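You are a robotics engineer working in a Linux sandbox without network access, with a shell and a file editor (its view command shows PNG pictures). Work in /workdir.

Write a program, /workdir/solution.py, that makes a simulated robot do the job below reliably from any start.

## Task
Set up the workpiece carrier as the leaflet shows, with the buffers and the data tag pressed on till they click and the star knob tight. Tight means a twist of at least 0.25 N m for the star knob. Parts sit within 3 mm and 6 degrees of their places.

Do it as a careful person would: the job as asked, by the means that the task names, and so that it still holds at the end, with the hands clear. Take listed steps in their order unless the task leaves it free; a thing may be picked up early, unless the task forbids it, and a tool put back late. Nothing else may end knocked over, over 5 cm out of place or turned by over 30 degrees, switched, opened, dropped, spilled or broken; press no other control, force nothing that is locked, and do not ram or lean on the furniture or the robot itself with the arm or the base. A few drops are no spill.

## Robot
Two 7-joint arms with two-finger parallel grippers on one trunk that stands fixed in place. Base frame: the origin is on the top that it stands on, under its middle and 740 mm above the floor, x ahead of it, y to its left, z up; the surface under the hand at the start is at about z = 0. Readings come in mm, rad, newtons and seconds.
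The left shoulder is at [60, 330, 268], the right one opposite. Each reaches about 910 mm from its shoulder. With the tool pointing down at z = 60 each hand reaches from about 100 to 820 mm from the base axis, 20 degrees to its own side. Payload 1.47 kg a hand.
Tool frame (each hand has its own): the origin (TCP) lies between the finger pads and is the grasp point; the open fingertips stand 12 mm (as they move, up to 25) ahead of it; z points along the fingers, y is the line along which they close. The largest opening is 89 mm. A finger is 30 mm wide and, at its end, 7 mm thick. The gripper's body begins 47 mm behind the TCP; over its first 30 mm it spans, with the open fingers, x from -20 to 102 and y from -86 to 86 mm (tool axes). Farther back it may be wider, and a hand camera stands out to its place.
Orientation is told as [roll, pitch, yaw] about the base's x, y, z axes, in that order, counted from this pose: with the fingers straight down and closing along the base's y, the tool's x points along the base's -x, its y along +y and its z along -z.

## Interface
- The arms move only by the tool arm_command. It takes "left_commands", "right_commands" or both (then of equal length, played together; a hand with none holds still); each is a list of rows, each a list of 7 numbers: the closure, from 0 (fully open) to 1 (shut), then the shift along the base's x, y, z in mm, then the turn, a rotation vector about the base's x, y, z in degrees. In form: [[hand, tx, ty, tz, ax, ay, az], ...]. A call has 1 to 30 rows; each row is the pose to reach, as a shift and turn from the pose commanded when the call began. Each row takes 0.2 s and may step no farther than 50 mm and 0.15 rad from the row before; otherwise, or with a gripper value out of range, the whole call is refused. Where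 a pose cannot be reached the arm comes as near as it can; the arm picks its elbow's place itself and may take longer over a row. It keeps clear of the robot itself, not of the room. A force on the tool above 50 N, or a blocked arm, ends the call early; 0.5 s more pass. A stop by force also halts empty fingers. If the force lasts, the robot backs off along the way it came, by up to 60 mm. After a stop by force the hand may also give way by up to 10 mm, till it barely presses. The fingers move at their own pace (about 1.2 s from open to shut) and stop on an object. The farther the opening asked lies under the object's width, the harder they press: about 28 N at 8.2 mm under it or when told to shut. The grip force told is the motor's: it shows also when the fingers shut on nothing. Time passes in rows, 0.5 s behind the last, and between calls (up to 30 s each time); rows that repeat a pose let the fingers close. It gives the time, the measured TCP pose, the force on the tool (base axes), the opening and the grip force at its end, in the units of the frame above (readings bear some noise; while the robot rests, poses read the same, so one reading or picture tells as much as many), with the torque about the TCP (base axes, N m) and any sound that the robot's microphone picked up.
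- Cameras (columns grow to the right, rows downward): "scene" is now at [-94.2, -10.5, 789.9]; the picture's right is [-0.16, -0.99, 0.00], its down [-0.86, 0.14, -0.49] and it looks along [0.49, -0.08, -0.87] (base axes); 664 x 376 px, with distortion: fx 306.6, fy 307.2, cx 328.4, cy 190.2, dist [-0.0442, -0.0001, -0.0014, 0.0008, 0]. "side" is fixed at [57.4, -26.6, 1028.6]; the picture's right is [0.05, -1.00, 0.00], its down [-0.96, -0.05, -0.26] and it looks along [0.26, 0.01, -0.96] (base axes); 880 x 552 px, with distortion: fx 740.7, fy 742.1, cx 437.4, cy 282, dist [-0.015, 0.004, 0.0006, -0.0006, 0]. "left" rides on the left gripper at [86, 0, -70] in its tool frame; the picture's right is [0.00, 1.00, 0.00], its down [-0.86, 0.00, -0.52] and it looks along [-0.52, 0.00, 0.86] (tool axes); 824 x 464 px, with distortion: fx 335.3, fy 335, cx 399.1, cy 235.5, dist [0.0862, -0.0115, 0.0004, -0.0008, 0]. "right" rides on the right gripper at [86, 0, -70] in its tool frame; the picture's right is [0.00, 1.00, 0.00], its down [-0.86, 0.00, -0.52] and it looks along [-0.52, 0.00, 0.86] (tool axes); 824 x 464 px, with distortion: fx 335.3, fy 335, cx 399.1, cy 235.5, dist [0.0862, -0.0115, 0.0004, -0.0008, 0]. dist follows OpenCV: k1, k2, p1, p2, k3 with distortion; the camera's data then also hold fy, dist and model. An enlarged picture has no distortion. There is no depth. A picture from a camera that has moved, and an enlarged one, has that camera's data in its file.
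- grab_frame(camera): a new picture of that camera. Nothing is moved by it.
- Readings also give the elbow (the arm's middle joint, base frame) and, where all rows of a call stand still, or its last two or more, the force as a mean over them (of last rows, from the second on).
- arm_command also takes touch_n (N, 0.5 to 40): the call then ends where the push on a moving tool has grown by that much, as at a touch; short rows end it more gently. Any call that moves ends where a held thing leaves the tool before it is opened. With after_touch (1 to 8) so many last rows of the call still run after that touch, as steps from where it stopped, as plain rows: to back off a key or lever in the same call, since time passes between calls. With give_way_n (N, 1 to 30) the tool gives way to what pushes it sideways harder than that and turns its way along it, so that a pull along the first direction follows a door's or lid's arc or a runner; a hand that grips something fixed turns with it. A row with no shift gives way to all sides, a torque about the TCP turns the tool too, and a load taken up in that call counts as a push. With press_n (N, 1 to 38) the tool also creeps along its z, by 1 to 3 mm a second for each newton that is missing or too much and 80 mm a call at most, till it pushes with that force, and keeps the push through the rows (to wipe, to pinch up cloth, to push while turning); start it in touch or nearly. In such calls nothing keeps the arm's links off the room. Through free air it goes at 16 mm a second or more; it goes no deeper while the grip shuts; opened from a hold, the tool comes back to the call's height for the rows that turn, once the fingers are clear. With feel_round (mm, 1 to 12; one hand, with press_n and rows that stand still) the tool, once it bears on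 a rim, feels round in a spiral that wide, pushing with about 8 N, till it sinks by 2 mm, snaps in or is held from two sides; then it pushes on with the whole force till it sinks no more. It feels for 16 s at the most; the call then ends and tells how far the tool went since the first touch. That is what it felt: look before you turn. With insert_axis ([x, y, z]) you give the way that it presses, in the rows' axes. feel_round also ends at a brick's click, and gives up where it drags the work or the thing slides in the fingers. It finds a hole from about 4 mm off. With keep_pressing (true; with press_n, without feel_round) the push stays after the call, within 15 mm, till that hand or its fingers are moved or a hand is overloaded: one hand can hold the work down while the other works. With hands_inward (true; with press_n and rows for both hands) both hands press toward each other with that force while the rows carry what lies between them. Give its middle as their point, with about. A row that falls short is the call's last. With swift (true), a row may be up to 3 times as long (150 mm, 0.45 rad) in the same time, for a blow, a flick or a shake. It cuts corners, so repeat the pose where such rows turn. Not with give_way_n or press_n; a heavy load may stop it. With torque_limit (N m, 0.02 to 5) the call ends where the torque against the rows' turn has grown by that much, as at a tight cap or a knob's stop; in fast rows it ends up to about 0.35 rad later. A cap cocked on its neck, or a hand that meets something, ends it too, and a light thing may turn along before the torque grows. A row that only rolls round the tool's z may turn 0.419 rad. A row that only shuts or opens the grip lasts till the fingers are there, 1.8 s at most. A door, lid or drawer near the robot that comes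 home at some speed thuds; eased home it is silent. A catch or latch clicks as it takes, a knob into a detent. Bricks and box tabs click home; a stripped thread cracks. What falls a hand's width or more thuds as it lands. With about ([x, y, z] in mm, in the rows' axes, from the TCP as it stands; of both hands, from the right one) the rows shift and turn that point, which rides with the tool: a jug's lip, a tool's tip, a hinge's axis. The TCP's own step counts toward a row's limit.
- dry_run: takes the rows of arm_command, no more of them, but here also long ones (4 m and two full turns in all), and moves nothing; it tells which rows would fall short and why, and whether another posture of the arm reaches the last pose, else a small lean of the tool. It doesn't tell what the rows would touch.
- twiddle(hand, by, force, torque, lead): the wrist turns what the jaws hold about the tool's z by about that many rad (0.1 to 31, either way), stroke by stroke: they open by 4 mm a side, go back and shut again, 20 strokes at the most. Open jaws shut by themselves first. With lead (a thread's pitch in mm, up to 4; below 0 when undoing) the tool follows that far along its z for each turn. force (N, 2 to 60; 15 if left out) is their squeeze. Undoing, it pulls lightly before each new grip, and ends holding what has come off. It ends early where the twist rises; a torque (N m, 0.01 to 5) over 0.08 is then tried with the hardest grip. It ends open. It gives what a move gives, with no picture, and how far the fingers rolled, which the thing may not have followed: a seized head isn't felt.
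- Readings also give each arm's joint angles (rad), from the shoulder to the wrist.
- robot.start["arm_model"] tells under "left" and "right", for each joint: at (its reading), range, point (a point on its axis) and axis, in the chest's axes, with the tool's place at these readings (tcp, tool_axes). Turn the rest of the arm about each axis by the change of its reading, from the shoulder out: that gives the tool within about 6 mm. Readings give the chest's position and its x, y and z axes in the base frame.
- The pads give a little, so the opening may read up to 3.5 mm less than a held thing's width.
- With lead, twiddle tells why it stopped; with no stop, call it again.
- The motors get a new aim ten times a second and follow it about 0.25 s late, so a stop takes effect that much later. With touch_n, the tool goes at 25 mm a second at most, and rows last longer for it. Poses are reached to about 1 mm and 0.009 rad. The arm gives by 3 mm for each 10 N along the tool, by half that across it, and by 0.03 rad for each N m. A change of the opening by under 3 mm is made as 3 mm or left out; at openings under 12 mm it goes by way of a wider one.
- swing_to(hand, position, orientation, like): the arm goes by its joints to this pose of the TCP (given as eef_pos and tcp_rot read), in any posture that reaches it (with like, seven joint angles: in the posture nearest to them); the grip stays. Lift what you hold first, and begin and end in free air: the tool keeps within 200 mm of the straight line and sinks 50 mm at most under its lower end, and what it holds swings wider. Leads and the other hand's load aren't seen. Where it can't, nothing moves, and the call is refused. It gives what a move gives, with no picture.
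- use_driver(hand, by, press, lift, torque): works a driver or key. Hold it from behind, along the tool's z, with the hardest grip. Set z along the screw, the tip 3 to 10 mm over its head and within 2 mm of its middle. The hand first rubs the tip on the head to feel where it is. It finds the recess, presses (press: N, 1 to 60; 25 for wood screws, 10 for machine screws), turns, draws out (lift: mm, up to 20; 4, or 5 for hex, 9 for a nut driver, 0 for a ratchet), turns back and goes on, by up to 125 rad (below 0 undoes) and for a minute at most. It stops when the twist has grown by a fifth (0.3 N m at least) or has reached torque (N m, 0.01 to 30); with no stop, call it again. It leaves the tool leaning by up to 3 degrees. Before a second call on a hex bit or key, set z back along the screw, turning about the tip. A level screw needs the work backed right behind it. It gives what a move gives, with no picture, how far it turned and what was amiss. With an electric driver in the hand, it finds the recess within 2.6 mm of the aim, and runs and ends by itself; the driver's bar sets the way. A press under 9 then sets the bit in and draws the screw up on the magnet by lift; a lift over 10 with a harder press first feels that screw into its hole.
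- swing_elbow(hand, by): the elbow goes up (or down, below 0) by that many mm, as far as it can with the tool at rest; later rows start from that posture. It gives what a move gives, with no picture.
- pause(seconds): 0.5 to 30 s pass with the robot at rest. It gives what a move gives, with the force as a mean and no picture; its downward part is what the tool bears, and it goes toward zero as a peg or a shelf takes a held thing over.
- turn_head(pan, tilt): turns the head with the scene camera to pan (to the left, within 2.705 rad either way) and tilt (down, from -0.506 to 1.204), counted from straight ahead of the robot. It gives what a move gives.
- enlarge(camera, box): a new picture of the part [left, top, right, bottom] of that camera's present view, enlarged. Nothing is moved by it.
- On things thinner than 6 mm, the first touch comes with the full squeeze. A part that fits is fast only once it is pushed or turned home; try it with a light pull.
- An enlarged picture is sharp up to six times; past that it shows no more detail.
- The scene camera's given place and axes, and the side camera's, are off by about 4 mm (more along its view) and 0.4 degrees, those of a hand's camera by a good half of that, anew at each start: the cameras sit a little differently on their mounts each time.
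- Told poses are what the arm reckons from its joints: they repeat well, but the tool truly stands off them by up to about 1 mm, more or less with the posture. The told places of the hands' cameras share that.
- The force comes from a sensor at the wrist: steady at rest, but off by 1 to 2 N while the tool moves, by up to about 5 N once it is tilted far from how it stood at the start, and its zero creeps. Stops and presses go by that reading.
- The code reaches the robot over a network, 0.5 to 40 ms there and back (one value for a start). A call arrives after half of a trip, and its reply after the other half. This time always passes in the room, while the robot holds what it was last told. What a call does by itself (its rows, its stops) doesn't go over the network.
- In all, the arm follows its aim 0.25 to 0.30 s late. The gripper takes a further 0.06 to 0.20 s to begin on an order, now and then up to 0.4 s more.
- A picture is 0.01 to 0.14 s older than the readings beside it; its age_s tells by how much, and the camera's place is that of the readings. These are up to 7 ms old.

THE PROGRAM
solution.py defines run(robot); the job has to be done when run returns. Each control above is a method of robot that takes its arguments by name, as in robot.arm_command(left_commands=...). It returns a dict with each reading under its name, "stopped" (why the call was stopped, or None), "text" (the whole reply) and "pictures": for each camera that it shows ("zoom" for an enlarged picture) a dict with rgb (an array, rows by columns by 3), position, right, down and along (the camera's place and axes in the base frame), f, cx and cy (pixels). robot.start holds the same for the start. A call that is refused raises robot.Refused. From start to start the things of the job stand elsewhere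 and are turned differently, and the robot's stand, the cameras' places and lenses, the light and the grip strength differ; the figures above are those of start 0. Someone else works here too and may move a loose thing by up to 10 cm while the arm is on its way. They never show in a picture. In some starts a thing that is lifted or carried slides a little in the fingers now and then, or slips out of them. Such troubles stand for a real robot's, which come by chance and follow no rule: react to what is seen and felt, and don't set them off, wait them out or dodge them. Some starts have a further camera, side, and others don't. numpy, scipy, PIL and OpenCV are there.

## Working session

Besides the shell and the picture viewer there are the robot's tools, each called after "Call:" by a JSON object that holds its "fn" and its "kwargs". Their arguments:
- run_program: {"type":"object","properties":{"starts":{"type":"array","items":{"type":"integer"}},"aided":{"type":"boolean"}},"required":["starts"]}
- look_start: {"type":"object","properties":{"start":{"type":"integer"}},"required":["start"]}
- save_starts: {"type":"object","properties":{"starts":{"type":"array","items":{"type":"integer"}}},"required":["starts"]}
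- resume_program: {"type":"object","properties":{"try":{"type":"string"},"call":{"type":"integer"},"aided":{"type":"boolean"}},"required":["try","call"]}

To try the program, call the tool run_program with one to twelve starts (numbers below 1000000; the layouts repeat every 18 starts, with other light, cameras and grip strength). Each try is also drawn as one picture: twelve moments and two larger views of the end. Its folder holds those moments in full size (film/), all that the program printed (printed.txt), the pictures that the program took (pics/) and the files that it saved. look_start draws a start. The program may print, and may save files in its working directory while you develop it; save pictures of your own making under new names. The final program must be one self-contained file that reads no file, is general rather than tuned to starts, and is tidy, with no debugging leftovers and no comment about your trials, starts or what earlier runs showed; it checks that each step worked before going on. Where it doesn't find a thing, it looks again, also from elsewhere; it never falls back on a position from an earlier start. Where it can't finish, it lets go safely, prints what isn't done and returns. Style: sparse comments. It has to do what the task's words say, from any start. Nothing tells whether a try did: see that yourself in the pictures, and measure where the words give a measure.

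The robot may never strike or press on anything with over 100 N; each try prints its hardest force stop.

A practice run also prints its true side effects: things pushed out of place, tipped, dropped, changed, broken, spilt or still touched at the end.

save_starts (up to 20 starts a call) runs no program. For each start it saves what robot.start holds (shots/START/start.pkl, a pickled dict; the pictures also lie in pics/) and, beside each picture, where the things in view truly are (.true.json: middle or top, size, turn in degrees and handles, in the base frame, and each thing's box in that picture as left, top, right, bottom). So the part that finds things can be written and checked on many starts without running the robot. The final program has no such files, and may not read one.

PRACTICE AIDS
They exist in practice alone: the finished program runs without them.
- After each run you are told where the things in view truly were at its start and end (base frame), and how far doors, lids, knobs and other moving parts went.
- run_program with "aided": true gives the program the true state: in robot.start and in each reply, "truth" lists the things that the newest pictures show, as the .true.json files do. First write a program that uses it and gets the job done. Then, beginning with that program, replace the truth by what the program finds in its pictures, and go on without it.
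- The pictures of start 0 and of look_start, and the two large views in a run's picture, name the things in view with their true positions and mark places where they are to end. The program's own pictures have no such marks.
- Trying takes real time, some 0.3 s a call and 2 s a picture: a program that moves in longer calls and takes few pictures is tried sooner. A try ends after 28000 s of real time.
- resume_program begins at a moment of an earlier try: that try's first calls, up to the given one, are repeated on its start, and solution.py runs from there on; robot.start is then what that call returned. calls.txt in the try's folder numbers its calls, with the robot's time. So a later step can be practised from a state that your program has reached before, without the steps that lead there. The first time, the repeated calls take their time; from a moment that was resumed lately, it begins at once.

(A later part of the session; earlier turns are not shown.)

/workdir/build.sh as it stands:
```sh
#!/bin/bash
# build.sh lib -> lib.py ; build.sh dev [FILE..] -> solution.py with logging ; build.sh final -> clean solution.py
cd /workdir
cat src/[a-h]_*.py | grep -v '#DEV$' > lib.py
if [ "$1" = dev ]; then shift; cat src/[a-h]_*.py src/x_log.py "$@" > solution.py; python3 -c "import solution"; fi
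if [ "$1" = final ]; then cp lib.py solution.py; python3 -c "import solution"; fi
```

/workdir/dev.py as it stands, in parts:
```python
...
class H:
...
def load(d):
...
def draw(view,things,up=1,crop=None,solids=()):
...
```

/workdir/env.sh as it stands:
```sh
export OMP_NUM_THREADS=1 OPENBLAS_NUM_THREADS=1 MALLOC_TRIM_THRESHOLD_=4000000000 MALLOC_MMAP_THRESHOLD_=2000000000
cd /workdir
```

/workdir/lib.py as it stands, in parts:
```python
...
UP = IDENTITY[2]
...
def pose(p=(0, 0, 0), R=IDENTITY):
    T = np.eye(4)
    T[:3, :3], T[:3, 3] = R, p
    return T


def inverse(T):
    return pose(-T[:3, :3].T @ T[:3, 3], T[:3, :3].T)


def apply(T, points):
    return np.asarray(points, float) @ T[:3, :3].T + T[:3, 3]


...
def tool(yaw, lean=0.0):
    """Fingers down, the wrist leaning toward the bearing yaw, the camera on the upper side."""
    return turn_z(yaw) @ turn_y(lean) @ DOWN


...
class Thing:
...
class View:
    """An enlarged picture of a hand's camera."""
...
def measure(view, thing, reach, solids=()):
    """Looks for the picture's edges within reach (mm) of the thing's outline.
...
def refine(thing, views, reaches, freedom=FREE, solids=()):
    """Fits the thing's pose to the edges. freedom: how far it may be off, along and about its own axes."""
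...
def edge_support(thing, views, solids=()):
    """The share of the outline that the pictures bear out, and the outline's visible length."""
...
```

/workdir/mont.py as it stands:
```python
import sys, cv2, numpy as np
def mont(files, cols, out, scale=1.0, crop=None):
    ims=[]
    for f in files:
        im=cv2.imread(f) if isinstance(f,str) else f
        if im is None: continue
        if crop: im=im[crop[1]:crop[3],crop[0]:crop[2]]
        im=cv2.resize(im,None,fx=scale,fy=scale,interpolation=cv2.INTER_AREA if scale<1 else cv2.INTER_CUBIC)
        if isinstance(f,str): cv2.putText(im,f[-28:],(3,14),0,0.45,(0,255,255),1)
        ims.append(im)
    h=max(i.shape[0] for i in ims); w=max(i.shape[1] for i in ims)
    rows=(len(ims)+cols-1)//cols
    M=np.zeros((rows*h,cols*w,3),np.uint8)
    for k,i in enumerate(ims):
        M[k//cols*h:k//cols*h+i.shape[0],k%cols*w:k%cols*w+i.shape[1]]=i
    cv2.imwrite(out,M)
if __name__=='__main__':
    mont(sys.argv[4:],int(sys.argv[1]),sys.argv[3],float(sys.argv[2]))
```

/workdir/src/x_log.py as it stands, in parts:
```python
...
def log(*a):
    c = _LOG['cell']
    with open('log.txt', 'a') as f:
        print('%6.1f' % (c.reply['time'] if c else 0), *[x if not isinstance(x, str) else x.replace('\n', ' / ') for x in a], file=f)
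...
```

Call:
{"fn": "run_program", "kwargs": {"starts": [20,23,25,35]}}

```text
start 20: the program ran to its end; ended at 718 s after 361 calls; force stops 0; side effects: none; picture: runs/010_start20/film.png
truly, at the start (base frame, mm): carrier plate middle [340.0, -18.0, 39.0], turned 161.0 degrees; brass bush middle [308.0, -399.0, 12.0], turned 81.0 degrees; thin locating pin middle [197.0, -316.0, 27.0], turned 140.0 degrees; brass bush middle [445.0, -313.0, 12.0], turned -7.0 degrees; thick locating pin middle [309.0, -173.0, 27.0], turned -99.0 degrees; nest plate middle [385.0, -285.0, 38.0], turned -90.0 degrees; thick washer middle [275.0, 258.0, 16.0], turned -98.0 degrees; corner buffer middle [419.0, 328.0, 22.0], turned 99.0 degrees; corner buffer middle [441.0, 161.0, 19.0], turned -109.0 degrees; corner buffer middle [341.0, 295.0, 22.0], turned 82.0 degrees; corner buffer middle [329.0, 173.0, 22.0], turned -52.0 degrees; star knob middle [260.0, 175.0, 26.0], turned 174.0 degrees; data tag middle [283.0, 318.0, 19.0], turned 82.0 degrees; leaflet middle [577.0, -40.0, 133.0], turned -91.0 degrees; blue t-shirt middle [522.0, 526.0, 46.0], its own corners (two of the hem, then the upper outer ends) [[423.0, 569.0, 2.0], [455.0, 550.0, 1.0], [425.0, 486.0, 31.0], [425.0, 501.0, 4.0]], the middle of its top edge [580.0, 504.0, 79.0], 13% lying open; orange wiper middle [302.0, 507.0, 19.0], its own corners [[203.0, 486.0, 26.0], [215.0, 563.0, 1.0], [401.0, 606.0, 1.0], [273.0, 462.0, 10.0]], 28% lying open
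truly, at the end (base frame, mm): carrier plate middle [340.0, -17.0, 39.0], turned 161.0 degrees; brass bush middle [306.0, -5.0, 17.0], turned -93.0 degrees; thin locating pin middle [374.0, -29.0, 37.0], turned -136.0 degrees; brass bush middle [374.0, -29.0, 18.0], turned 4.0 degrees; thick locating pin middle [306.0, -5.0, 37.0], turned -79.0 degrees; nest plate middle [341.0, -17.0, 49.0], turned 161.0 degrees; thick washer middle [341.0, -18.0, 61.0], turned 176.0 degrees; corner buffer middle [440.0, 16.0, 30.0], turned 96.0 degrees; corner buffer middle [282.0, 71.0, 30.0], turned -178.0 degrees; corner buffer middle [398.0, -105.0, 30.0], turned 47.0 degrees; corner buffer middle [240.0, -50.0, 30.0], turned -62.0 degrees; star knob middle [340.0, -17.0, 79.0], turned 109.0 degrees; data tag middle [359.0, 36.0, 27.0], turned 91.0 degrees; orange wiper middle [302.0, 507.0, 19.0], its own corners [[203.0, 486.0, 26.0], [215.0, 563.0, 1.0], [401.0, 606.0, 1.0], [273.0, 462.0, 10.0]], 28% lying open; blue t-shirt middle [522.0, 526.0, 46.0], its own corners (two of the hem, then the upper outer ends) [[423.0, 569.0, 2.0], [455.0, 550.0, 1.0], [425.0, 486.0, 31.0], [425.0, 501.0, 4.0]], the middle of its top edge [580.0, 504.0, 79.0], 13% lying open; pin board middle [320.0, -285.0, 15.0], turned -90.0 degrees
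left hand stopped in row 8 (left hand): the held thing left the tool; the commanded pose is now the measured one; looking again

start 23: the program ran to its end; ended at 670 s after 340 calls; force stops 0; side effects: none; picture: runs/010_start23/film.png
truly, at the start (base frame, mm): carrier plate middle [247.0, 69.0, 39.0], turned -89.0 degrees; brass bush middle [161.0, -103.0, 12.0], turned 85.0 degrees; thin locating pin middle [197.0, -185.0, 32.0], turned -86.0 degrees; brass bush middle [259.0, -271.0, 22.0], turned -86.0 degrees; thick locating pin middle [221.0, -64.0, 27.0], turned 125.0 degrees; nest plate middle [325.0, -206.0, 38.0], turned -86.0 degrees; thick washer middle [203.0, 332.0, 16.0], turned -95.0 degrees; corner buffer middle [356.0, 388.0, 22.0], turned -45.0 degrees; corner buffer middle [287.0, 253.0, 22.0], turned 53.0 degrees; corner buffer middle [267.0, 371.0, 22.0], turned 85.0 degrees; corner buffer middle [379.0, 239.0, 17.0], turned 3.0 degrees; star knob middle [218.0, 221.0, 14.0], turned -20.0 degrees; data tag middle [220.0, 417.0, 19.0], turned 58.0 degrees; leaflet middle [524.0, 143.0, 133.0], turned -91.0 degrees; buffer board middle [263.0, 327.0, 9.0], turned -95.0 degrees; orange wiper middle [252.0, 607.0, 19.0], its own corners [[153.0, 586.0, 26.0], [165.0, 663.0, 1.0], [351.0, 706.0, 1.0], [223.0, 563.0, 10.0]], 28% lying open
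truly, at the end (base frame, mm): carrier plate middle [246.0, 68.0, 39.0], turned -89.0 degrees; brass bush middle [247.0, 32.0, 17.0], turned -56.0 degrees; thin locating pin middle [246.0, 104.0, 37.0], turned -16.0 degrees; brass bush middle [246.0, 104.0, 18.0], turned -7.0 degrees; thick locating pin middle [247.0, 32.0, 37.0], turned 124.0 degrees; nest plate middle [246.0, 68.0, 49.0], turned -89.0 degrees; thick washer middle [246.0, 68.0, 61.0], turned -39.0 degrees; corner buffer middle [310.0, 153.0, 30.0], turned -88.0 degrees; corner buffer middle [182.0, 152.0, 30.0], turned 30.0 degrees; corner buffer middle [311.0, -15.0, 31.0], turned -92.0 degrees; corner buffer middle [183.0, -16.0, 30.0], turned 14.0 degrees; star knob middle [246.0, 68.0, 79.0], turned -79.0 degrees; data tag middle [189.0, 68.0, 27.0], turned -76.0 degrees; orange wiper middle [252.0, 607.0, 19.0], its own corners [[153.0, 586.0, 26.0], [165.0, 663.0, 1.0], [351.0, 706.0, 1.0], [223.0, 563.0, 10.0]], 28% lying open; buffer board middle [263.0, 327.0, 9.0], turned -95.0 degrees; blue t-shirt middle [471.0, 626.0, 46.0], its own corners (two of the hem, then the upper outer ends) [[372.0, 669.0, 2.0], [405.0, 651.0, 1.0], [374.0, 586.0, 31.0], [375.0, 601.0, 4.0]], the middle of its top edge [530.0, 605.0, 79.0], 13% lying open

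start 25: the program ran to its end; ended at 633 s after 334 calls; force stops 0; side effects: none; picture: runs/010_start25/film.png
truly, at the start (base frame, mm): carrier plate middle [270.0, -44.0, 39.0], turned -23.0 degrees; brass bush middle [325.0, -222.0, 22.0], turned -87.0 degrees; thin locating pin middle [199.0, -376.0, 27.0], turned -138.0 degrees; brass bush middle [331.0, -342.0, 22.0], turned -87.0 degrees; thick locating pin middle [195.0, -233.0, 27.0], turned 172.0 degrees; nest plate middle [398.0, -279.0, 38.0], turned -87.0 degrees; thick washer middle [366.0, 320.0, 13.0], turned 28.0 degrees; corner buffer middle [394.0, 112.0, 17.0], turned 26.0 degrees; corner buffer middle [428.0, 241.0, 22.0], turned 141.0 degrees; corner buffer middle [330.0, 240.0, 22.0], turned -149.0 degrees; corner buffer middle [320.0, 175.0, 22.0], turned 90.0 degrees; star knob middle [232.0, 165.0, 26.0], turned 0.0 degrees; data tag middle [245.0, 289.0, 19.0], turned -53.0 degrees; buffer board middle [320.0, 220.0, 9.0], turned -90.0 degrees; leaflet middle [574.0, -35.0, 133.0], turned -87.0 degrees; orange wiper middle [302.0, 507.0, 19.0], its own corners [[203.0, 486.0, 26.0], [215.0, 563.0, 1.0], [401.0, 606.0, 1.0], [273.0, 462.0, 10.0]], 28% lying open
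truly, at the end (base frame, mm): carrier plate middle [271.0, -42.0, 39.0], turned -24.0 degrees; brass bush middle [237.0, -28.0, 18.0], turned -9.0 degrees; thin locating pin middle [238.0, -28.0, 37.0], turned 47.0 degrees; brass bush middle [304.0, -57.0, 17.0], turned -36.0 degrees; thick locating pin middle [304.0, -57.0, 37.0], turned -138.0 degrees; nest plate middle [271.0, -42.0, 49.0], turned -24.0 degrees; thick washer middle [270.0, -43.0, 61.0], turned 105.0 degrees; corner buffer middle [321.0, -135.0, 30.0], turned 6.0 degrees; corner buffer middle [168.0, -66.0, 30.0], turned 65.0 degrees; corner buffer middle [220.0, 50.0, 31.0], turned -164.0 degrees; corner buffer middle [373.0, -18.0, 30.0], turned 67.0 degrees; star knob middle [271.0, -42.0, 79.0], turned -66.0 degrees; data tag middle [247.0, -94.0, 27.0], turned -102.0 degrees; orange wiper middle [302.0, 507.0, 19.0], its own corners [[203.0, 486.0, 26.0], [215.0, 563.0, 1.0], [401.0, 606.0, 1.0], [273.0, 462.0, 10.0]], 28% lying open; blue t-shirt middle [522.0, 526.0, 46.0], its own corners (two of the hem, then the upper outer ends) [[423.0, 569.0, 2.0], [455.0, 550.0, 1.0], [425.0, 486.0, 31.0], [425.0, 501.0, 4.0]], the middle of its top edge [580.0, 504.0, 79.0], 13% lying open; pin board middle [333.0, -282.0, 15.0], turned -87.0 degrees

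start 35: the program ran to its end; ended at 464 s after 300 calls; force stops 0; side effects: none; picture: runs/010_start35/film.png
truly, at the start (base frame, mm): carrier plate middle [282.0, 16.0, 39.0], turned -92.0 degrees; brass bush middle [442.0, -128.0, 12.0], turned 171.0 degrees; thin locating pin middle [258.0, -205.0, 32.0], turned -90.0 degrees; brass bush middle [315.0, -295.0, 22.0], turned -90.0 degrees; thick locating pin middle [198.0, -307.0, 27.0], turned -68.0 degrees; nest plate middle [385.0, -235.0, 38.0], turned -90.0 degrees; thick washer middle [338.0, 304.0, 16.0], turned -154.0 degrees; corner buffer middle [379.0, 373.0, 19.0], turned 50.0 degrees; corner buffer middle [385.0, 225.0, 22.0], turned 90.0 degrees; corner buffer middle [404.0, 291.0, 22.0], turned -160.0 degrees; corner buffer middle [329.0, 163.0, 17.0], turned 111.0 degrees; star knob middle [260.0, 210.0, 26.0], turned 90.0 degrees; data tag middle [286.0, 361.0, 19.0], turned -163.0 degrees; leaflet middle [579.0, 40.0, 133.0], turned -90.0 degrees; buffer board middle [320.0, 270.0, 9.0], turned -90.0 degrees; blue t-shirt middle [522.0, 576.0, 46.0], its own corners (two of the hem, then the upper outer ends) [[423.0, 619.0, 2.0], [455.0, 600.0, 1.0], [425.0, 536.0, 31.0], [425.0, 551.0, 4.0]], the middle of its top edge [580.0, 554.0, 79.0], 13% lying open
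truly, at the end (base frame, mm): carrier plate middle [282.0, 16.0, 39.0], turned -92.0 degrees; brass bush middle [281.0, -20.0, 18.0], turned 37.0 degrees; thin locating pin middle [284.0, 52.0, 37.0], turned -77.0 degrees; brass bush middle [284.0, 52.0, 18.0], turned -5.0 degrees; thick locating pin middle [281.0, -21.0, 37.0], turned -147.0 degrees; nest plate middle [283.0, 16.0, 64.0], turned 88.0 degrees; thick washer middle [338.0, 304.0, 16.0], turned -154.0 degrees; corner buffer middle [216.0, -66.0, 30.0], turned 36.0 degrees; corner buffer middle [344.0, -70.0, 30.0], turned 57.0 degrees; corner buffer middle [349.0, 98.0, 31.0], turned -168.0 degrees; corner buffer middle [221.0, 102.0, 30.0], turned 15.0 degrees; star knob middle [260.0, 210.0, 26.0], turned 90.0 degrees; data tag middle [225.0, 18.0, 28.0], turned -155.0 degrees; orange wiper middle [302.0, 557.0, 19.0], its own corners [[203.0, 536.0, 26.0], [215.0, 613.0, 1.0], [401.0, 656.0, 1.0], [273.0, 512.0, 10.0]], 28% lying open; blue t-shirt middle [522.0, 576.0, 46.0], its own corners (two of the hem, then the upper outer ends) [[423.0, 619.0, 2.0], [455.0, 600.0, 1.0], [425.0, 536.0, 31.0], [425.0, 551.0, 4.0]], the middle of its top edge [580.0, 554.0, 79.0], 13% lying open; buffer board middle [320.0, 270.0, 9.0], turned -90.0 degrees
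the nest is not in its seat; looking again
the nest is not where it was seen; looking again
not done: nest, washer, knob
```

```bash
cd /workdir; cat > lg.sh <<'E'
#!/bin/bash
# lg.sh RUN [FROM_STEP] [TO_STEP]: compact log
awk -v a="${2:-0}" -v b="${3:-99}" '/=== step/{s=$4} s>=a && s<=b' runs/$1/log.txt | sed -E 's/ +/ /g; s/\[ /[/g; s/ \]/]/g; s/stopped in row [0-9]+ \((left|right) hand\): //; s/; the commanded pose.*(got|one)//; s/the force on the tool changed by as much as was asked/TOUCH/' | cut -c1-${W:-220}
E
chmod +x lg.sh; ./lg.sh 010_start20 | grep -v -E "pregrasp|  shift| shift|above|inspect"
```

```text
 2.5 === step 0 buffer
 77.5 things nest 386,-285,38 t0 s94; carrier 340,-17,10 t0 s86; board B 321,-285,12 t0 s91; board A 334,250,5 t0 s61; leaflet 484,-38,132 t0 s0; knob 260,174,26 t1 s107; tag 283,318,19 t5 s115; bush 309,-399,11 t3 s57; 
 112.3 plan left 1.71 lean 0 width 38 48 final True path True [-0. -0. -1.] [240.17 -51.12 48.37]
 119.3 down [0.53 -0.05 -0.36] None [-0.1 -0.3 -0.5]
 121.3 shut 34.5 38 [-0.4 0. 0.2] 24.5
 125.1 in hand 0.79 168 [-2. 0.01 1.05] 0.1
 125.1 carrier 12 0.82 528 [-0.69 0.41 0.98] -0.02
 128.6 lower [0.34 -0.31 11.93] True
 129.8 lower [0.24 -0.21 11.73] True
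 132.8 feel [-0.56 1.89 -1.67] it sank and bears again, or is held from two sides
 133.5 lower [-0.66 1.89 -1.67] False
 135.5 press [-0.56 1.89 -1.67] False [-5.2 10.3 23.3]
 138.5 carrier 13 0.87 532 [-0.18 0.55 0.5] -0.02
 138.5 seat buffer 0.93 [-0.08 0.07 0.22] 0.2
 138.5 === step 1 buffer
 144.0 plan left 2.34 lean -10 width 38 48 final True path True [-0.17 0.03 -0.98] [400.23 -107.14 48.09]
 150.8 down [-1.17 0.42 -0.14] None [-0.1 -0.5 -0.4]
 152.8 shut 34.8 38 [-0.2 -0.5 0.2] 24.5
 157.2 in hand 0.79 166 [-2.85 -0.2 2.01] 0.5
 157.2 carrier 17 0.78 453 [-0.15 -0.58 0.92] -0.0
 160.9 lower [0.21 -0.1 12.62] True
 162.1 lower [0.11 -0.1 12.52] True
 165.6 feel [-1.49 1.8 -0.68] it sank and bears again, or is held from two sides
 166.4 lower [-1.49 1.8 -0.78] False
 168.4 press [-1.69 1.6 -2.28] True [-6.4 9.1 20.5]
 171.2 carrier 18 0.84 456 [0.31 -0.25 0.72] 0.04
 171.2 seat buffer 0.93 [-0.16 -0.03 0.14] 0.0
 171.2 === step 2 buffer
 176.7 plan left 1.86 lean 0 width 38 48 final True path True [-0. 0. -1.] [439.92 15.54 48.37]
 183.4 down [0.69 -0.25 0.45] None [-0.1 -0.1 -0.2]
 185.3 shut 34.8 38 [-0.3 0.2 0.2] 24.6
 189.2 in hand 0.8 168 [-2.31 0.21 2.07] 0.1
 189.2 carrier 22 0.9 441 [0.38 -0.05 0.84] -0.02
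 193.2 lower [-0.38 -1.12 9.57] True
 194.6 lower [-0.38 -1.32 9.37] True
 197.9 press [-0.38 -1.82 -1.33] False [-9.7 4.2 21.2]
 200.9 carrier 23 0.93 490 [0.04 -0.08 0.83] 0.07
 200.9 seat buffer 0.93 [0.05 -0.17 -0.27] 0.1
 200.9 === step 3 buffer
 207.4 plan left 4.95 lean -30 width 38 48 final True path True [-0.22 -0.27 -0.94] [285.12 80.85 50.03]
 221.4 down [0.01 -0.28 0.23] None [-0.4 -0.5 0.]
 223.3 shut 34.8 38 [-0.3 -0.5 0.1] 24.4
 227.3 in hand 0.79 159 [0.36 0.42 -1.32] 0.4
 227.3 carrier 27 0.87 647 [-0.17 -0.16 0.46] -0.12
 230.9 lower [0.12 0.51 11.22] True
 233.3 lower [0.12 0.51 1.72] True
 234.6 lower [0.12 0.51 1.72] True
 237.1 press [0.22 0.61 -0.88] True [-1. 0.5 1.6]
 239.3 carrier 28 0.88 516 [0.51 -0.59 0.52] -0.13
 239.3 seat buffer 0.92 [-0.28 0.05 0.29] 0.0
 239.3 === step 4 tag
 244.1 plan left 4.25 lean -10 width 29.8 39.8 final True path True [-0.17 0. -0.98] [361.34 38.47 48.54]
 252.6 down [0.14 0.32 -0.77] None [-0.4 -0.2 -0.2]
 254.7 shut 29.1 29.8 [-0.5 -0.2 -0.2] 27.8
 258.0 TROUBLE left hand the held thing left the tool
 294.4 things nest 385,-285,37 t0 s93; carrier 340,-17,9 t0 s74; board B 320,-285,11 t0 s93; board A 334,250,5 t0 s63; leaflet 482,-38,132 t0 s0; knob 260,174,26 t3 s64; tag 331,146,13 t33 s98; bush 444,-313,10 t7 s58; b
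 323.7 plan left 2.74 lean 10 width 29.8 39.8 final True path True [0.09 0.42 -0.9] [360.64 39.82 48.54]
 331.2 down [0.08 -0.75 0.11] None [0.3 -0.4 -0.8]
 333.2 shut 29.7 29.8 [0.4 -0.5 -0.7] 27.3
 337.0 in hand 0.93 240 [0.45 0.2 -0.75] 0.3
 337.0 carrier 39 0.86 354 [-0.97 0.32 -0.02] 0.45
 341.3 lower [0.71 -0.31 2.48] True
 342.6 lower [0.71 -0.31 2.48] True
 345.0 press [0.31 -0.41 0.18] True [-10.3 6.4 25.1]
 347.6 carrier 40 0.86 380 [1.07 -0.82 0.61] 0.07
 347.6 seat tag 0.89 [-0.02 0.1 0.67] 0.0
 347.6 === step 5 bush
 356.4 plan right 2.56 lean 0 width 27.6 37.6 final True path True [0. -0. -1.] [379.58 -28.79 47.09]
 363.5 down [-0.2 -0.95 0.47] None [-0.2 0.3 -0.6]
 364.9 shut 27.6 27.6 [-0.1 0.3 0.] 23.9
 369.9 in hand 0.82 170 [-0.07 0.99 -0.46] 0.3
 369.9 carrier 44 0.86 326 [-0.18 -0.61 -0.6] -0.03
 374.1 lower [0.96 0.08 0.96] True
 376.3 carrier 45 0.89 344 [-0.18 0.31 -0.52] -0.11
 376.3 seat bush 0.83 [0.04 -0.15 -0.52] 0.1
 376.3 === step 6 bush
 381.5 plan right 5.41 lean 0 width 27.6 37.6 final True path True [-0. -0. -1.] [304.45 2.05 47.09]
 389.0 down [-0.29 -0.52 0.43] None [-0.2 0.1 -0.3]
 391.0 shut 27.6 27.6 [-0.5 0.3 -0.2] 28.2
 399.4 in hand 0.81 153 [-0.7 0.53 -1.] 0.0
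 399.4 carrier 49 0.91 310 [0.25 -0.17 -0.18] -0.08
 404.1 lower [0.11 1.21 0.44] False
 406.7 carrier 50 0.9 274 [0.56 0.02 -0.21] 0.02
 406.7 seat bush 0.87 [0.28 0.13 0.12] 0.0
 406.7 === step 7 thin pin
 413.0 plan right 5.72 lean -30 width 11.8 21.8 final True path True [-0.5 -0. -0.87] [375.92 -18.37 70.25]
 422.8 down [-0.81 -0.53 0.07] None [-0.6 0.2 -1.]
 424.1 shut 12.0 11.8 [-0.7 -0.3 -0.6] 22.5
 429.8 in hand 0.71 129 [-1.34 0.84 0.22] 0.2
 429.8 carrier 54 0.79 227 [-0.98 -0.36 -0.46] 0.01
 435.2 lower [0.5 0.37 0.05] False
 437.9 carrier 55 0.81 262 [0.04 0.65 -0.47] 0.08
 437.9 seat thin pin 0.71 [0.03 -0.01 -0.31] 0.0
 437.9 === step 8 thick pin
 443.0 plan right 2.11 lean 0 width 15.7 25.7 final True path True [-0. 0. -1.] [306.05 -6.67 68.79]
 450.0 down [0.22 -0.28 -0.13] None [-0.1 0.4 -0.3]
 451.2 shut 15.9 15.7 [-0.3 -0.1 0.] 25.6
 454.6 in hand 0.74 122 [-0.19 1.08 -0.25] 0.3
 454.6 carrier 59 0.82 286 [0.76 -0.09 -0.18] -0.07
 458.9 lower [0.1 -0.21 -0.41] False
 461.3 carrier 60 0.83 330 [-0.12 0.33 -0.13] 0.05
 461.3 seat thick pin 0.75 [0.14 -0.07 -0.75] 0.1
 461.3 === step 9 nest
 465.7 plan right 2.38 lean 0 width 48 58 final True path True [-0. -0. -1.] [340.75 -18.08 66.2]
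 471.7 down [-0.21 -0.05 -0.32] None [0. 0. -0.3]
 473.1 shut 48.0 48 [-0.2 0.3 -0.3] 24.3
 478.3 in hand 0.83 284 [1.15 0.04 -0.36] 0.2
 478.3 carrier 64 0.85 158 [-0.08 0.48 -0.47] 0.06
 485.1 lower [0.25 0.16 0.9] True
 487.5 carrier 65 0.88 298 [0.19 -0.58 -0.77] -0.09
 487.5 seat nest 0.82 [0.34 0.43 0.46] 0.1
 487.5 === step 10 washer
 496.1 plan left 5.35 lean 0 width 31.4 41.4 final True path True [0. -0. -1.] [340.86 -18.17 83.38]
 501.3 down [-0.73 0.22 0.55] None [-0.2 -0.2 -0.5]
 503.2 shut 30.9 31.4 [-0.1 -0.2 -0.3] 27.5
 507.4 in hand 0.84 118 [1. 0.69 1.11] 0.2
 507.4 carrier 69 0.74 241 [-0.7 0.74 -0.32] 0.18
 513.2 lower [-0.72 -0.3 1.48] True
 515.5 carrier 70 0.78 268 [-0.01 -0. -0.18] -0.1
 515.5 seat washer 0.62 [0.05 -0.24 0.97] 0.1
 515.5 === step 11 knob
 521.4 plan left 3.29 lean 0 width 38.5 48.5 final True path True [-0. -0. -1.] [340.15 -17.44 101.83]
 527.7 down [-0.22 0.37 -0.46] None [0. -0.4 -0.5]
 529.0 shut 40.8 38.5 [0.1 -0.1 -0.1] 28.1
 532.2 in hand 0.79 182 [-0.51 0.09 -0.48] 0.2
 532.2 carrier 74 0.65 71 [0.09 0.41 -0.07] -0.12
 535.9 lower [-0. -0.04 8.26] True
 537.0 lower [-0. -0.04 8.26] True
 606.1 twiddle [339.5 -17.5 106.9] None
 671.8 twiddle [340.8 -17.7 104.1] None
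 711.2 twiddle [340.1 -17.2 103.5] the twist at the wrist rose to the torque asked for
 713.6 carrier 75 0.75 75 [0.49 -0.43 0.28] 0.08
 713.6 seat knob 0.91 [-0.12 -0.02 0.08] 0.0
```

```bash
cd /workdir && grep twiddle runs/010_start2[035]/trace.txt | cut -c1-520; for r in 23 25 35; do echo == $r; ./lg.sh 010_start$r | grep -E "lower|feel|press|step|TROU|seat nest|inspect nest" | awk '/step/{printf "\n%s:", $5; next} {$1=""; printf "%s;", $0}' | sed 's/it sank and bears again, or is held from two sides/SANK/g; s/lower/L/g; s/False/F/g; s/True/T/g'; done; sed -n '/^ 12[5-9]/p;/^ 13[0-6]/p' runs/010_start20/trace.txt | cut -c1-330
```

```text
runs/010_start20/trace.txt: 606.1 twiddle l 0 {'by': 31, 'force': 25, 'torque': 0.4, 'lead': 1.25} [339.5 -17.5 106.9] F [ 0.6 -0.2 -0.8] gap 60.3 q [ 0.3  0.1  0.6  2.3 -0.1  0.8 -2.7] fingers rolled: 17.453 / strokes: 7
runs/010_start20/trace.txt: 671.8 twiddle l 0 {'by': 31, 'force': 25, 'torque': 0.4, 'lead': 1.25} [340.8 -17.7 104.1] F [ 0.   0.  -0.4] gap 60.9 q [ 0.2  0.1  0.6  2.3 -0.1  0.7 -2.7] fingers rolled: 15.708 / strokes: 6
runs/010_start20/trace.txt: 711.2 twiddle l 0 {'by': 31, 'force': 25, 'torque': 0.4, 'lead': 1.25} [340.1 -17.2 103.5] F [ 0.1  0.1 -0.3] gap 60.3 q [ 0.4  0.1  0.5  2.3 -0.1  0.7 -0.8] fingers rolled: 4.922 / strokes: 4 / stopped: the twist at the wrist rose to the torque asked for
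runs/010_start23/trace.txt: 561.6 twiddle r 0 {'by': 31, 'force': 25, 'torque': 0.4, 'lead': 1.25} [246.7  67.3 108.1] F [ 0.  -0.1 -0.1] gap 60.8 q [ 0.6  0.1  0.5  2.3 -0.1  0.7  2.6] fingers rolled: 18.151 / strokes: 7
runs/010_start23/trace.txt: 626.8 twiddle r 0 {'by': 31, 'force': 25, 'torque': 0.4, 'lead': 1.25} [246.2  68.2 104.4] F [-0.2 -0.1  0. ] gap 60.8 q [ 0.7  0.1  0.4  2.3 -0.1  0.7  2.8] fingers rolled: 15.882 / strokes: 6
runs/010_start23/trace.txt: 663.6 twiddle r 0 {'by': 31, 'force': 25, 'torque': 0.4, 'lead': 1.25} [246.3  68.3 103. ] F [-0.2 -0.2  0.1] gap 60.8 q [ 0.5  0.1  0.6  2.3 -0.1  0.7 -0. ] fingers rolled: 3.91 / strokes: 4 / stopped: the twist at the wrist rose to the torque asked for
runs/010_start25/trace.txt: 533.6 twiddle l 0 {'by': 31, 'force': 25, 'torque': 0.4, 'lead': 1.25} [269.  -42.4 109.4] F [-0.1  0.   0.3] gap 60.9 q [-0.9 -0.1  2.   2.4  0.1  0.7 -2.7] fingers rolled: 20.769 / strokes: 7
runs/010_start25/trace.txt: 600.6 twiddle l 0 {'by': 31, 'force': 25, 'torque': 0.4, 'lead': 1.25} [270.2 -43.2 107.5] F [0.1 0.4 0.1] gap 60.9 q [-0.9 -0.1  2.   2.4  0.2  0.7 -2.7] fingers rolled: 15.708 / strokes: 6
runs/010_start25/trace.txt: 626.2 twiddle l 0 {'by': 31, 'force': 25, 'torque': 0.4, 'lead': 1.25} [270.5 -42.6 107. ] F [0.3 0.4 0.1] gap 60.5 q [-0.7 -0.3  1.7  2.3  0.5  0.8 -1. ] fingers rolled: 1.902 / strokes: 3 / stopped: the twist at the wrist rose to the torque asked for
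== 23

buffer: L [1.11 0.19 11.69] T; L [1.11 0.19 11.59] T; feel [1.51 -0.01 0.99] SANK; L [1.71 -0.11 0.89] F; press [2.51 -0.41 -2.41] F [-5.4 10.8 26.7];
buffer: L [0.44 1.04 10.6] T; L [0.44 0.94 10.5] T; press [0.54 0.94 -4.1] T [-4.9 7.5 19.9];
buffer: L [-0.07 0.38 11.8] T; L [-0.07 0.38 11.8] T; feel [-0.27 0.58 0.9] SANK; L [-0.27 0.58 0.9] T; press [-0.27 -0.02 -2.3] T [-3.5 7.2 27.7];
buffer: L [0.42 0.54 11.43] T; L [0.72 0.34 11.03] T; feel [0.62 0.24 1.93] SANK; L [0.72 0.24 1.83] T; press [0.82 0.34 -2.27] T [-1.6 9.2 21.4];
tag: L [-0.53 -0.62 1.74] T; L [-0.43 -0.62 1.64] T; press [-0.93 -0.82 -0.86] T [-3.5 10.5 29.8];
bush: L [-0.21 0.51 0.93] T;
bush: L [0.5 -0.26 13.24] T; L [0.3 -0.26 0.94] T;
thin: L [0.06 -0.14 0.19] F;
thick: L [0.13 0.11 -0.69] F;
nest: inspect nest [326.36 -205.65 38.52] 2 [('nest', 1, 66), ('nest', 0, 49)]; L [0.13 -0.67 0.8] T; seat nest 0.88 [-0.08 0.04 0.74] 0.1;
washer: L [0.26 0.21 1.28] T;
knob: L [-0.01 -0.19 8.57] T; L [-0.01 -0.19 8.57] T;== 25

buffer: L [0.73 -0.42 12.15] T; L [0.83 -0.42 12.15] T; feel [-0.97 1.58 -1.05] SANK; L [-0.77 1.58 -0.95] F; press [-0.17 1.18 -4.35] T [-5.1 4.8 16.2];
buffer: L [-0.6 -0.14 12.27] T; L [-0.6 -0.14 12.27] T; feel [-1.4 1.16 0.47] SANK; L [-1.2 0.86 0.47] T; press [-0.4 0.26 -2.23] F [-4.9 7.1 26.3];
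buffer: L [-0.08 0.14 11.39] T; L [-0.18 0.04 11.29] T; feel [-0.78 1.34 0.39] SANK; L [-0.88 1.04 0.39] T; press [-0.68 -0.36 -4.01] T [-2.4 6.1 18.3];
buffer: L [-0.62 -0.42 -0.43] F; press [-0.52 -1.02 -3.53] T [-6.6 3. 17.6];
tag: L [-0.06 -0.72 6.77] T; L [-0.36 -0.52 6.67] T; feel [-0.16 -1.22 0.97] None; L [-0.56 -0.92 1.17] T; press [-0.26 -1.12 -0.53] T [-0.9 12.8 27.5];
bush: L [-0.28 -0.31 0.8] T;
bush: L [-0.51 0.01 0.64] T;
thin: L [0.13 -0.23 -0.13] F;
thick: L [0.54 -0.06 -0.48] F;
nest: inspect nest [397.48 -279.8 38.53] 2 [('nest', 1, 68), ('nest', 1, 49)]; L [0.16 -0.24 1.14] T; seat nest 0.88 [-0.11 -0.15 0.7] 0.1;
washer: L [0.18 -0.45 1.05] T;
knob: L [0.01 0.17 8.25] T; L [0.01 0.17 8.25] T;== 35

buffer: L [-0.3 -0.33 0.83] F; press [0. -1.33 -4.07] T [-5. 6.3 20.2];
buffer: L [-0.02 -0.29 12.31] T; L [-0.12 -0.19 12.11] T; feel [-0.12 0.21 4.91] SANK; L [-0.12 0.21 4.71] T; press [1.18 -0.69 -0.69] F [-7.3 5. 23.5];
buffer: L [0.3 0.03 12.81] T; L [0.2 0.03 12.71] T; feel [-2.3 0.33 -1.59] SANK; L [-2.3 0.33 -1.59] F; press [-1.6 0.13 -3.09] F [-6.5 7.7 27.3];
buffer: L [-0.68 -0.85 0.06] T; press [-0.68 -0.95 -4.64] T [-5. 6.9 19.9];
tag: L [0.21 0.38 1.49] T; press [0.71 0.08 -1.71] F [-0.1 1.2 3.4];
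bush: L [-0.08 0.29 0.28] T;
bush: L [0.15 0.44 0.48] F;
thin: L [-0.13 0.22 -0.61] F;
thick: L [-0.59 0.4 -0.39] F;
nest: inspect nest [385. -234.59 38.33] 2 [('nest', 0, 64), ('nest', 0, 47)]; L [0.09 -0.62 19.87] T; L [0.19 -0.42 19.47] T; seat nest 0.38 [-0.42 0.22 6.78] 0.1; TROUBLE the nest is not in its seat; inspect nest [287.85 25.52 38.97] 2 [('nest', 4, 0), ('nest', 3, -2)]; TROUBLE the nest is not where it was seen; 125.1 arm_com l 9 {} [239.4 -51.3  80.9] F [-0.1 -0.2 -0.5] gap 34.5 q [ 0.6  0.1  0.6  2.4 -0.1  0.6 -0.2] 
 126.1 arm_com l 1 {} [240.2 -52.   68.6] F [ 0.   0.1 -1. ] gap 34.5 q [ 0.6  0.1  0.5  2.4 -0.1  0.6 -0.2] 
 126.9 arm_com l 1 {} [240.1 -52.7  69.2] F [-0.1 -0.2 -0.7] gap 34.5 q [ 0.6  0.1  0.5  2.4 -0.1  0.6 -0.2] 
 128.6 arm_com l 13 {'touch_n': 6} [240.1 -52.8  62.6] F [-0.2  0.1  0. ] gap 34.5 q [ 0.6  0.2  0.5  2.4 -0.1  0.6 -0.1] stopped in row 6 (left hand): the force on the tool changed by as much as was asked; the commanded pose now lies on the row's line, as far along as the tool got
 129.8 arm_com l 9 {'touch_n': 6} [240.  -52.7  62.4] F [-0.3  0.6  0.3] gap 34.5 q [ 0.6  0.2  0.5  2.4 -0.1  0.6 -0.1] stopped in row 3 (left hand): the force on the tool changed by as much as was asked; the commanded pose now lies on the row's line, as far along as the tool got
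 132.8 arm_com l 3 {'press_n': 10, 'feel_round': 3, 'insert_axis': [0, 0, -1]} [239.2 -50.6  49. ] F [-0.2 -0.1  0.5] gap 36.9 q [ 0.6  0.2  0.5  2.4 -0.2  0.5 -0.1] the left tool went since the first touch: [-0.7, 1.9, -13.2] / heard: snap / stopped in row 3 (left hand): it sank and bears again, or is held from two sides; the c
 133.5 arm_com l 1 {'touch_n': 6} [239.1 -50.6  49. ] F [-0.3 -0.3 -0.3] gap 36.9 q [ 0.6  0.2  0.5  2.4 -0.2  0.5 -0.1] 
 135.5 arm_com l 7 {'touch_n': 33} [239.2 -50.6  49. ] F [-5.2 10.3 23.3] gap 36.9 q [ 0.6  0.2  0.5  2.4 -0.2  0.5 -0.1] 
```

```bash
cd /workdir && . env.sh
cat >> dev.py <<'E'
def lv(run,n):
    s=pickle.load(open('runs/%s/v%03d.pkl'%(run,n),'rb')); h=H(s['hand']); hs=s['hands'][s['hand']=='right']; h.mount=hs['mount']; h.mat=hs['mat']
    p=dict(position=s['told'][:3,3],right=s['told'][:3,0],down=s['told'][:3,1],along=s['told'][:3,2],f=s['f'],cx=s['middle'][0],cy=s['middle'][1],rgb=cv2.imdecode(s['png'],1))
    v=View(p,h,s['T'],s['gap']); v.n=n; v.things=[]
    for k,T,sc,seat in s['things']:
        t=Thing(k,T,sc); t.seat=seat; v.things.append(t)
    v.held=None if hs['held'] is None else v.things[hs['held']]; v.grip=hs['grip']; v.s=s
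    v.first=lambda kind:next(t for t in v.things if t.kind==kind)
    return v
E
cat > t7.py <<'E'
from dev import *
ims=[]
for run,ns in (('010_start20',(12,17,22,27)),('010_start25',(12,17,22,27))):
  for n in ns:
    v=lv(run,n); 
    if not v.held: print('no'); continue
    out=[]
    for fr in ((2,0.7,2,0.002,0.004,0.1),(3,3,3,0.2,0.2,0.1)):
        p=Thing(v.held.kind,v.tool@v.grip); refine(p,[v],(5,3,2,1.3,0.8,0.6),fr)
        d=inverse(v.tool)@p.T; out+=[apply(d,UP*10)-apply(v.grip,UP*10),np.degrees(d[:3,2]-v.grip[:3,2]),round(edge_support(p,[v])[0],2)]
    print(run,n,v.held.kind,v.s['gap'],*out)
    ims.append(draw(v,[p],1.5,(p.centre,32)))
mont(ims[:6],3,'v/a.png')
E
./build.sh lib; python3 t7.py
```

```text
010_start20 12 buffer 34.5 [-1.9   0.02  0.97] [ 0.07 -0.    0.  ] 0.79 [-2.75  0.    1.68] [ 0.64 -0.01  0.  ] 0.79
010_start20 17 buffer 34.8 [-3.15 -0.2   2.25] [-0.03  0.    0.01] 0.78 [-3.28 -0.22  2.37] [-0.03  0.07  0.01] 0.79
010_start20 22 buffer 34.8 [-2.35  0.23  2.08] [-0.03 -0.    0.  ] 0.8 [-2.47  0.26  2.18] [-0.03 -0.31  0.  ] 0.8
010_start20 27 buffer 34.8 [ 0.53  0.43 -1.46] [ 0.32 -0.04 -0.18] 0.79 [-0.54  0.66 -0.43] [ 0.95 -1.13 -0.52] 0.83
010_start25 12 buffer 35.3 [-2.57  0.28  2.6 ] [-0.06  0.    0.  ] 0.83 [-2.18  0.25  2.27] [-0.37  0.21  0.  ] 0.84
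010_start25 17 buffer 36.0 [-2.35  0.89  2.11] [-0.25  0.01  0.04] 0.83 [-1.79  0.89  1.63] [-0.72  0.05  0.13] 0.84
010_start25 22 buffer 34.6 [-0.88  0.4   1.96] [-0.02  0.    0.  ] 0.86 [-0.94  0.45  2.01] [-0.02 -0.3   0.  ] 0.85
010_start25 27 buffer 34.6 [-1.95  0.74  2.65] [-0.11 -0.01  0.  ] 0.85 [-1.56  0.84  2.32] [-0.44 -0.62  0.01] 0.86
```

View /workdir/v/a.png

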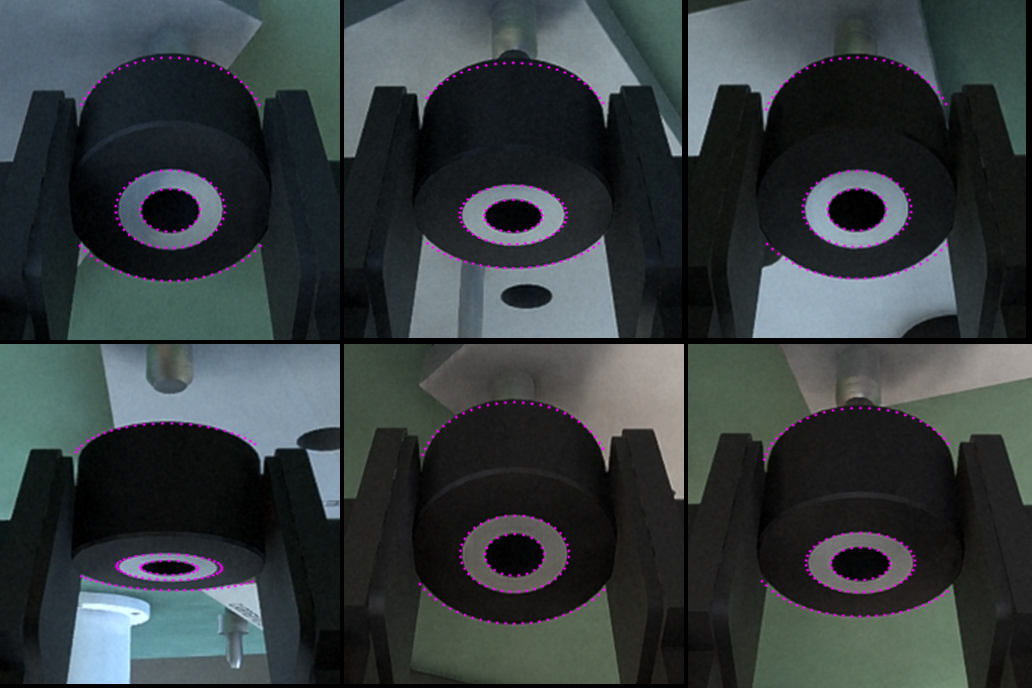

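```bash
cd /workdir && . env.sh && cat > t7.py <<'E'
from dev import *
import lib
orig=lib.outline
S=np.ones(3)
def scaled(kind,eye,step):
    p,t,w=orig(kind,eye,step); return (p-UP*10)*S+UP*10,t,w
lib.outline=scaled
for run,ns in (('010_start20',(12,17,22)),('010_start25',(12,17,22,27)),('010_start35',(12,17,22,27))):
  for n in ns:
    v=lv(run,n); res=[]
    for sx in (1,1.02,1.04,1.06):
      for sy in (0.9,0.92,0.94,0.96):
        for sz in (1,1.04):
          S[:]=sx,sy,sz
          p=Thing(v.held.kind,v.tool@v.grip); refine(p,[v],(3,2,1.3,0.8,0.6),(2,2,2,0.002,0.004,1e-6))
          m=measure(v,p,0.6); q=(m[3]*m[4]*np.exp(-.5*(m[2]/0.2)**2)).sum()/m[3].sum()
          res.append((round(q,2),sx,sy,sz,apply(inverse(v.tool)@p.T,UP*10)-apply(v.grip,UP*10)))
    res.sort(key=lambda r:-r[0]); print(run,n,v.s['gap'],round(v.s['gap']/38,3),*res[0],*res[1])
E
python3 t7.py
```

```text
010_start20 12 34.5 0.908 0.9 1 0.92 1 [-0.18 -0.02 -0.57] 0.9 1 0.94 1.04 [-1.64 -0.01  1.09]
010_start20 17 34.8 0.916 0.91 1 0.94 1.04 [-2.16 -0.21  1.84] 0.91 1.04 0.96 1.04 [-3.91 -0.21  3.44]
010_start20 22 34.8 0.916 0.91 1 0.94 1.04 [-1.81  0.11  1.98] 0.9 1 0.92 1 [-0.31  0.09  0.28]
010_start25 12 35.3 0.929 0.9 1 0.96 1.04 [-1.88  0.24  2.38] 0.89 1 0.94 1 [-0.38  0.22  0.66]
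010_start25 17 36.0 0.947 0.88 1 0.96 1.04 [-2.07  0.93  2.3 ] 0.86 1 0.94 1 [-0.33  0.9   0.29]
010_start25 22 34.6 0.911 0.92 1 0.96 1.04 [-0.68  0.4   2.14] 0.91 1.02 0.96 1 [-0.55  0.4   1.74]
010_start25 27 34.6 0.911 0.92 1 0.96 1.04 [-1.34  0.75  2.46] 0.89 1 0.94 1 [0.14 0.72 0.71]
010_start35 12 37.2 0.979 0.57 1 0.96 1 [ 1.4   0.14 -1.08] 0.51 1 0.96 1.04 [ 0.76  0.11 -0.12]
010_start35 17 35.5 0.934 0.9 1 0.96 1.04 [-2.03  0.29  2.07] 0.89 1 0.94 1 [-0.65  0.26  0.43]
010_start35 22 35.5 0.934 0.9 1.02 0.96 1.04 [-3.11  0.49  3.52] 0.89 1.04 0.96 1.04 [-3.68  0.48  4.06]
010_start35 27 35.5 0.934 0.87 1.02 0.96 1 [-1.19  0.21  2.19] 0.84 1 0.96 1 [-0.15  0.11  1.15]
```

```bash
cd /workdir && . env.sh && ./lg.sh 010_start35 0 0 | tail -12; for r in 23 25 35; do ./lg.sh 010_start$r | grep -E "in hand|shut" | awk '/shut/{printf "%s/%s ", $3,$4; next} {print $4,$6,$7,$8,$9}' | tr '\n' ';'; echo; done; python3 mont.py 2 0.75 v/a.png runs/010_start35/o012_aim_buffer.jpg runs/010_start35/o*aim_tag.jpg runs/010_start20/o*aim_thinpin.jpg runs/010_start20/o*aim_nest.jpg runs/010_start20/o*aim_washer.jpg runs/010_start20/o*seat_knob.jpg; grep -A4 -B4 "touch_n': 33" runs/010_start35/trace.txt | tail -9 | cut -c1-300
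```

```text
 113.1 pregrasp 0.94 237 [-0.08 0.25 -0.61]
 113.1 shift [0.05 0.05 -0.06] [384.69 225.41 22.74] 0.0
 115.8 down [-0.11 -0.39 0.32] None [0.1 -0.4 -0.1]
 117.5 shut 37.2 38 [0.3 -0.5 0.1] 27.7
 121.3 in hand 0.91 177 [0.15 0.19 0.31] 0.6
 121.3 carrier 12 0.8 260 [0.71 0.15 0.47] -0.03
 122.4 above [-0.8 0.33 -0.33]
 123.2 above [-0.5 0.03 0.17]
 126.3 lower [-0.3 -0.33 0.83] False
 128.5 press [0. -1.33 -4.07] True [-5. 6.3 20.2]
 131.2 carrier 13 0.88 268 [-0.02 -0.29 0.63] -0.03
 131.2 seat buffer 0.92 [0.03 0.17 -0.03] 0.1
34.8/38 0.8 [-1.16 0.35 1.25] 0.3;34.8/38 0.79 [-2.3 0. 2.82] 0.1;34.8/38 0.83 [-1.4 0.23 1.65] 0.3;34.8/38 0.78 [-2.52 0.69 1.99] 0.2;29.6/29.8 0.93 [0.45 0.49 -0.43] 0.3;27.6/27.6 0.87 [-0.48 0.74 0.34] 0.2;27.3/27.6 0.8 [0.07 -1.51 -0.65] 0.1;12.0/11.8 0.77 [-1.63 0.84 0.31] 0.3;16.1/15.7 0.8 [-0.01 0.48 0.4] 0.2;48.1/48 0.89 [-0.87 0.9 0.33] 0.3;31.7/31.4 0.83 [1.45 0.33 0.48] 0.1;40.8/38.5 0.77 [0.62 0.27 -0.01] 0.5;
35.3/38 0.83 [-2.35 0.27 2.42] 0.2;36.0/38 0.83 [-2.11 0.88 1.93] 0.4;34.6/38 0.86 [-0.81 0.4 1.91] 0.3;34.6/38 0.85 [-1.74 0.74 2.5] 0.0;29.7/29.8 0.92 [0.79 0.9 0.02] 0.2;27.3/27.6 0.8 [1.74 -0.42 -0.86] 0.1;27.6/27.6 0.83 [1. -0.58 -0.88] 0.1;11.5/11.8 0.73 [-0.69 0.16 1.32] 0.7;16.1/15.7 0.78 [-0.89 -0.64 0.51] 0.3;47.9/48 0.87 [1.05 -0.07 0.01] 0.5;31.5/31.4 0.87 [-1.05 1.04 -0.76] 0.3;40.9/38.5 0.73 [0.12 0.63 -0.57] 0.4;
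37.2/38 0.91 [0.15 0.19 0.31] 0.6;35.5/38 0.82 [-2.44 0.29 2.07] 0.3;35.5/38 0.81 [-2.11 0.41 2.14] 0.3;35.5/38 0.83 [-0.91 0.06 1.88] 0.2;29.9/29.8 0.93 [-0.97 0.3 0.46] 0.1;27.2/27.6 0.8 [0.75 -0.29 0.34] 0.2;27.5/27.6 0.78 [-0.36 -0.54 0.16] 0.1;12.1/11.8 0.76 [-0.3 -0.63 0.87] 0.1;16.0/15.7 0.77 [-1.24 1.37 1.51] 0.2;47.9/48 0.68 [0.27 -0.31 0.13] 0.4;
 246.4 arm_com l 11 {} [229.8  19.1  75.6] F [-0.4  0.5  0. ] gap 29.9 q [ 0.1 -0.1  0.9  2.6  0.5  0.7  1.1] 
 247.3 arm_com l 1 {} [228.8  19.8  62. ] F [-0.1  0.2  0.1] gap 29.9 q [ 0.1 -0.1  1.   2.6  0.4  0.6  1.1] 
 248.1 arm_com l 1 {} [229.8  21.3  60.8] F [-0.1  0.2  0.2] gap 29.9 q [ 0.  -0.1  1.   2.6  0.4  0.6  1.1] 
 250.4 arm_com l 9 {'touch_n': 6} [229.7  20.4  50.7] F [ 0.3 -0.1  1.2] gap 29.9 q [ 0.  -0.   1.   2.6  0.4  0.5  1.2] stopped in row 9 (left hand): the force on the tool changed by as much as was asked; the commanded pose now lies on the row's line, as far along as the tool got
 252.9 arm_com l 9 {'touch_n': 33} [230.2  20.1  47.5] F [-0.1  1.2  3.4] gap 29.9 q [0.  0.  1.  2.6 0.3 0.5 1.2] stopped in row 9 (left hand): the force on the tool changed by as much as was asked; the commanded pose now lies on the row's line, as far along as the tool got
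 253.9 arm_com l 1 {} [229.7  21.2  47.2] F [-0.3 -0.2  0.1] gap 36.0 q [0.  0.  1.  2.6 0.3 0.5 1.2] 
 255.1 arm_com l 3 {} [238.3  25.4 102. ] F [ 0.  -0.1  0.3] gap 36.0 q [ 0.1 -0.2  0.9  2.6  0.5  0.8  1.1] 
 258.4 arm_com l 13 {} [300.1 470.2 340. ] F [0.  0.4 0.1] gap 36.0 q [-0.2 -0.7 -0.2  2.3 -0.1  1.5  0.1] 
 260.1 arm_com r 5 {} [ 327.2 -393.6  180.3] F [-0.2  0.1  0.4] gap 88.7 q [-0.  -0.7 -0.2  2.7 -0.1  1.1 -0.1] 
```

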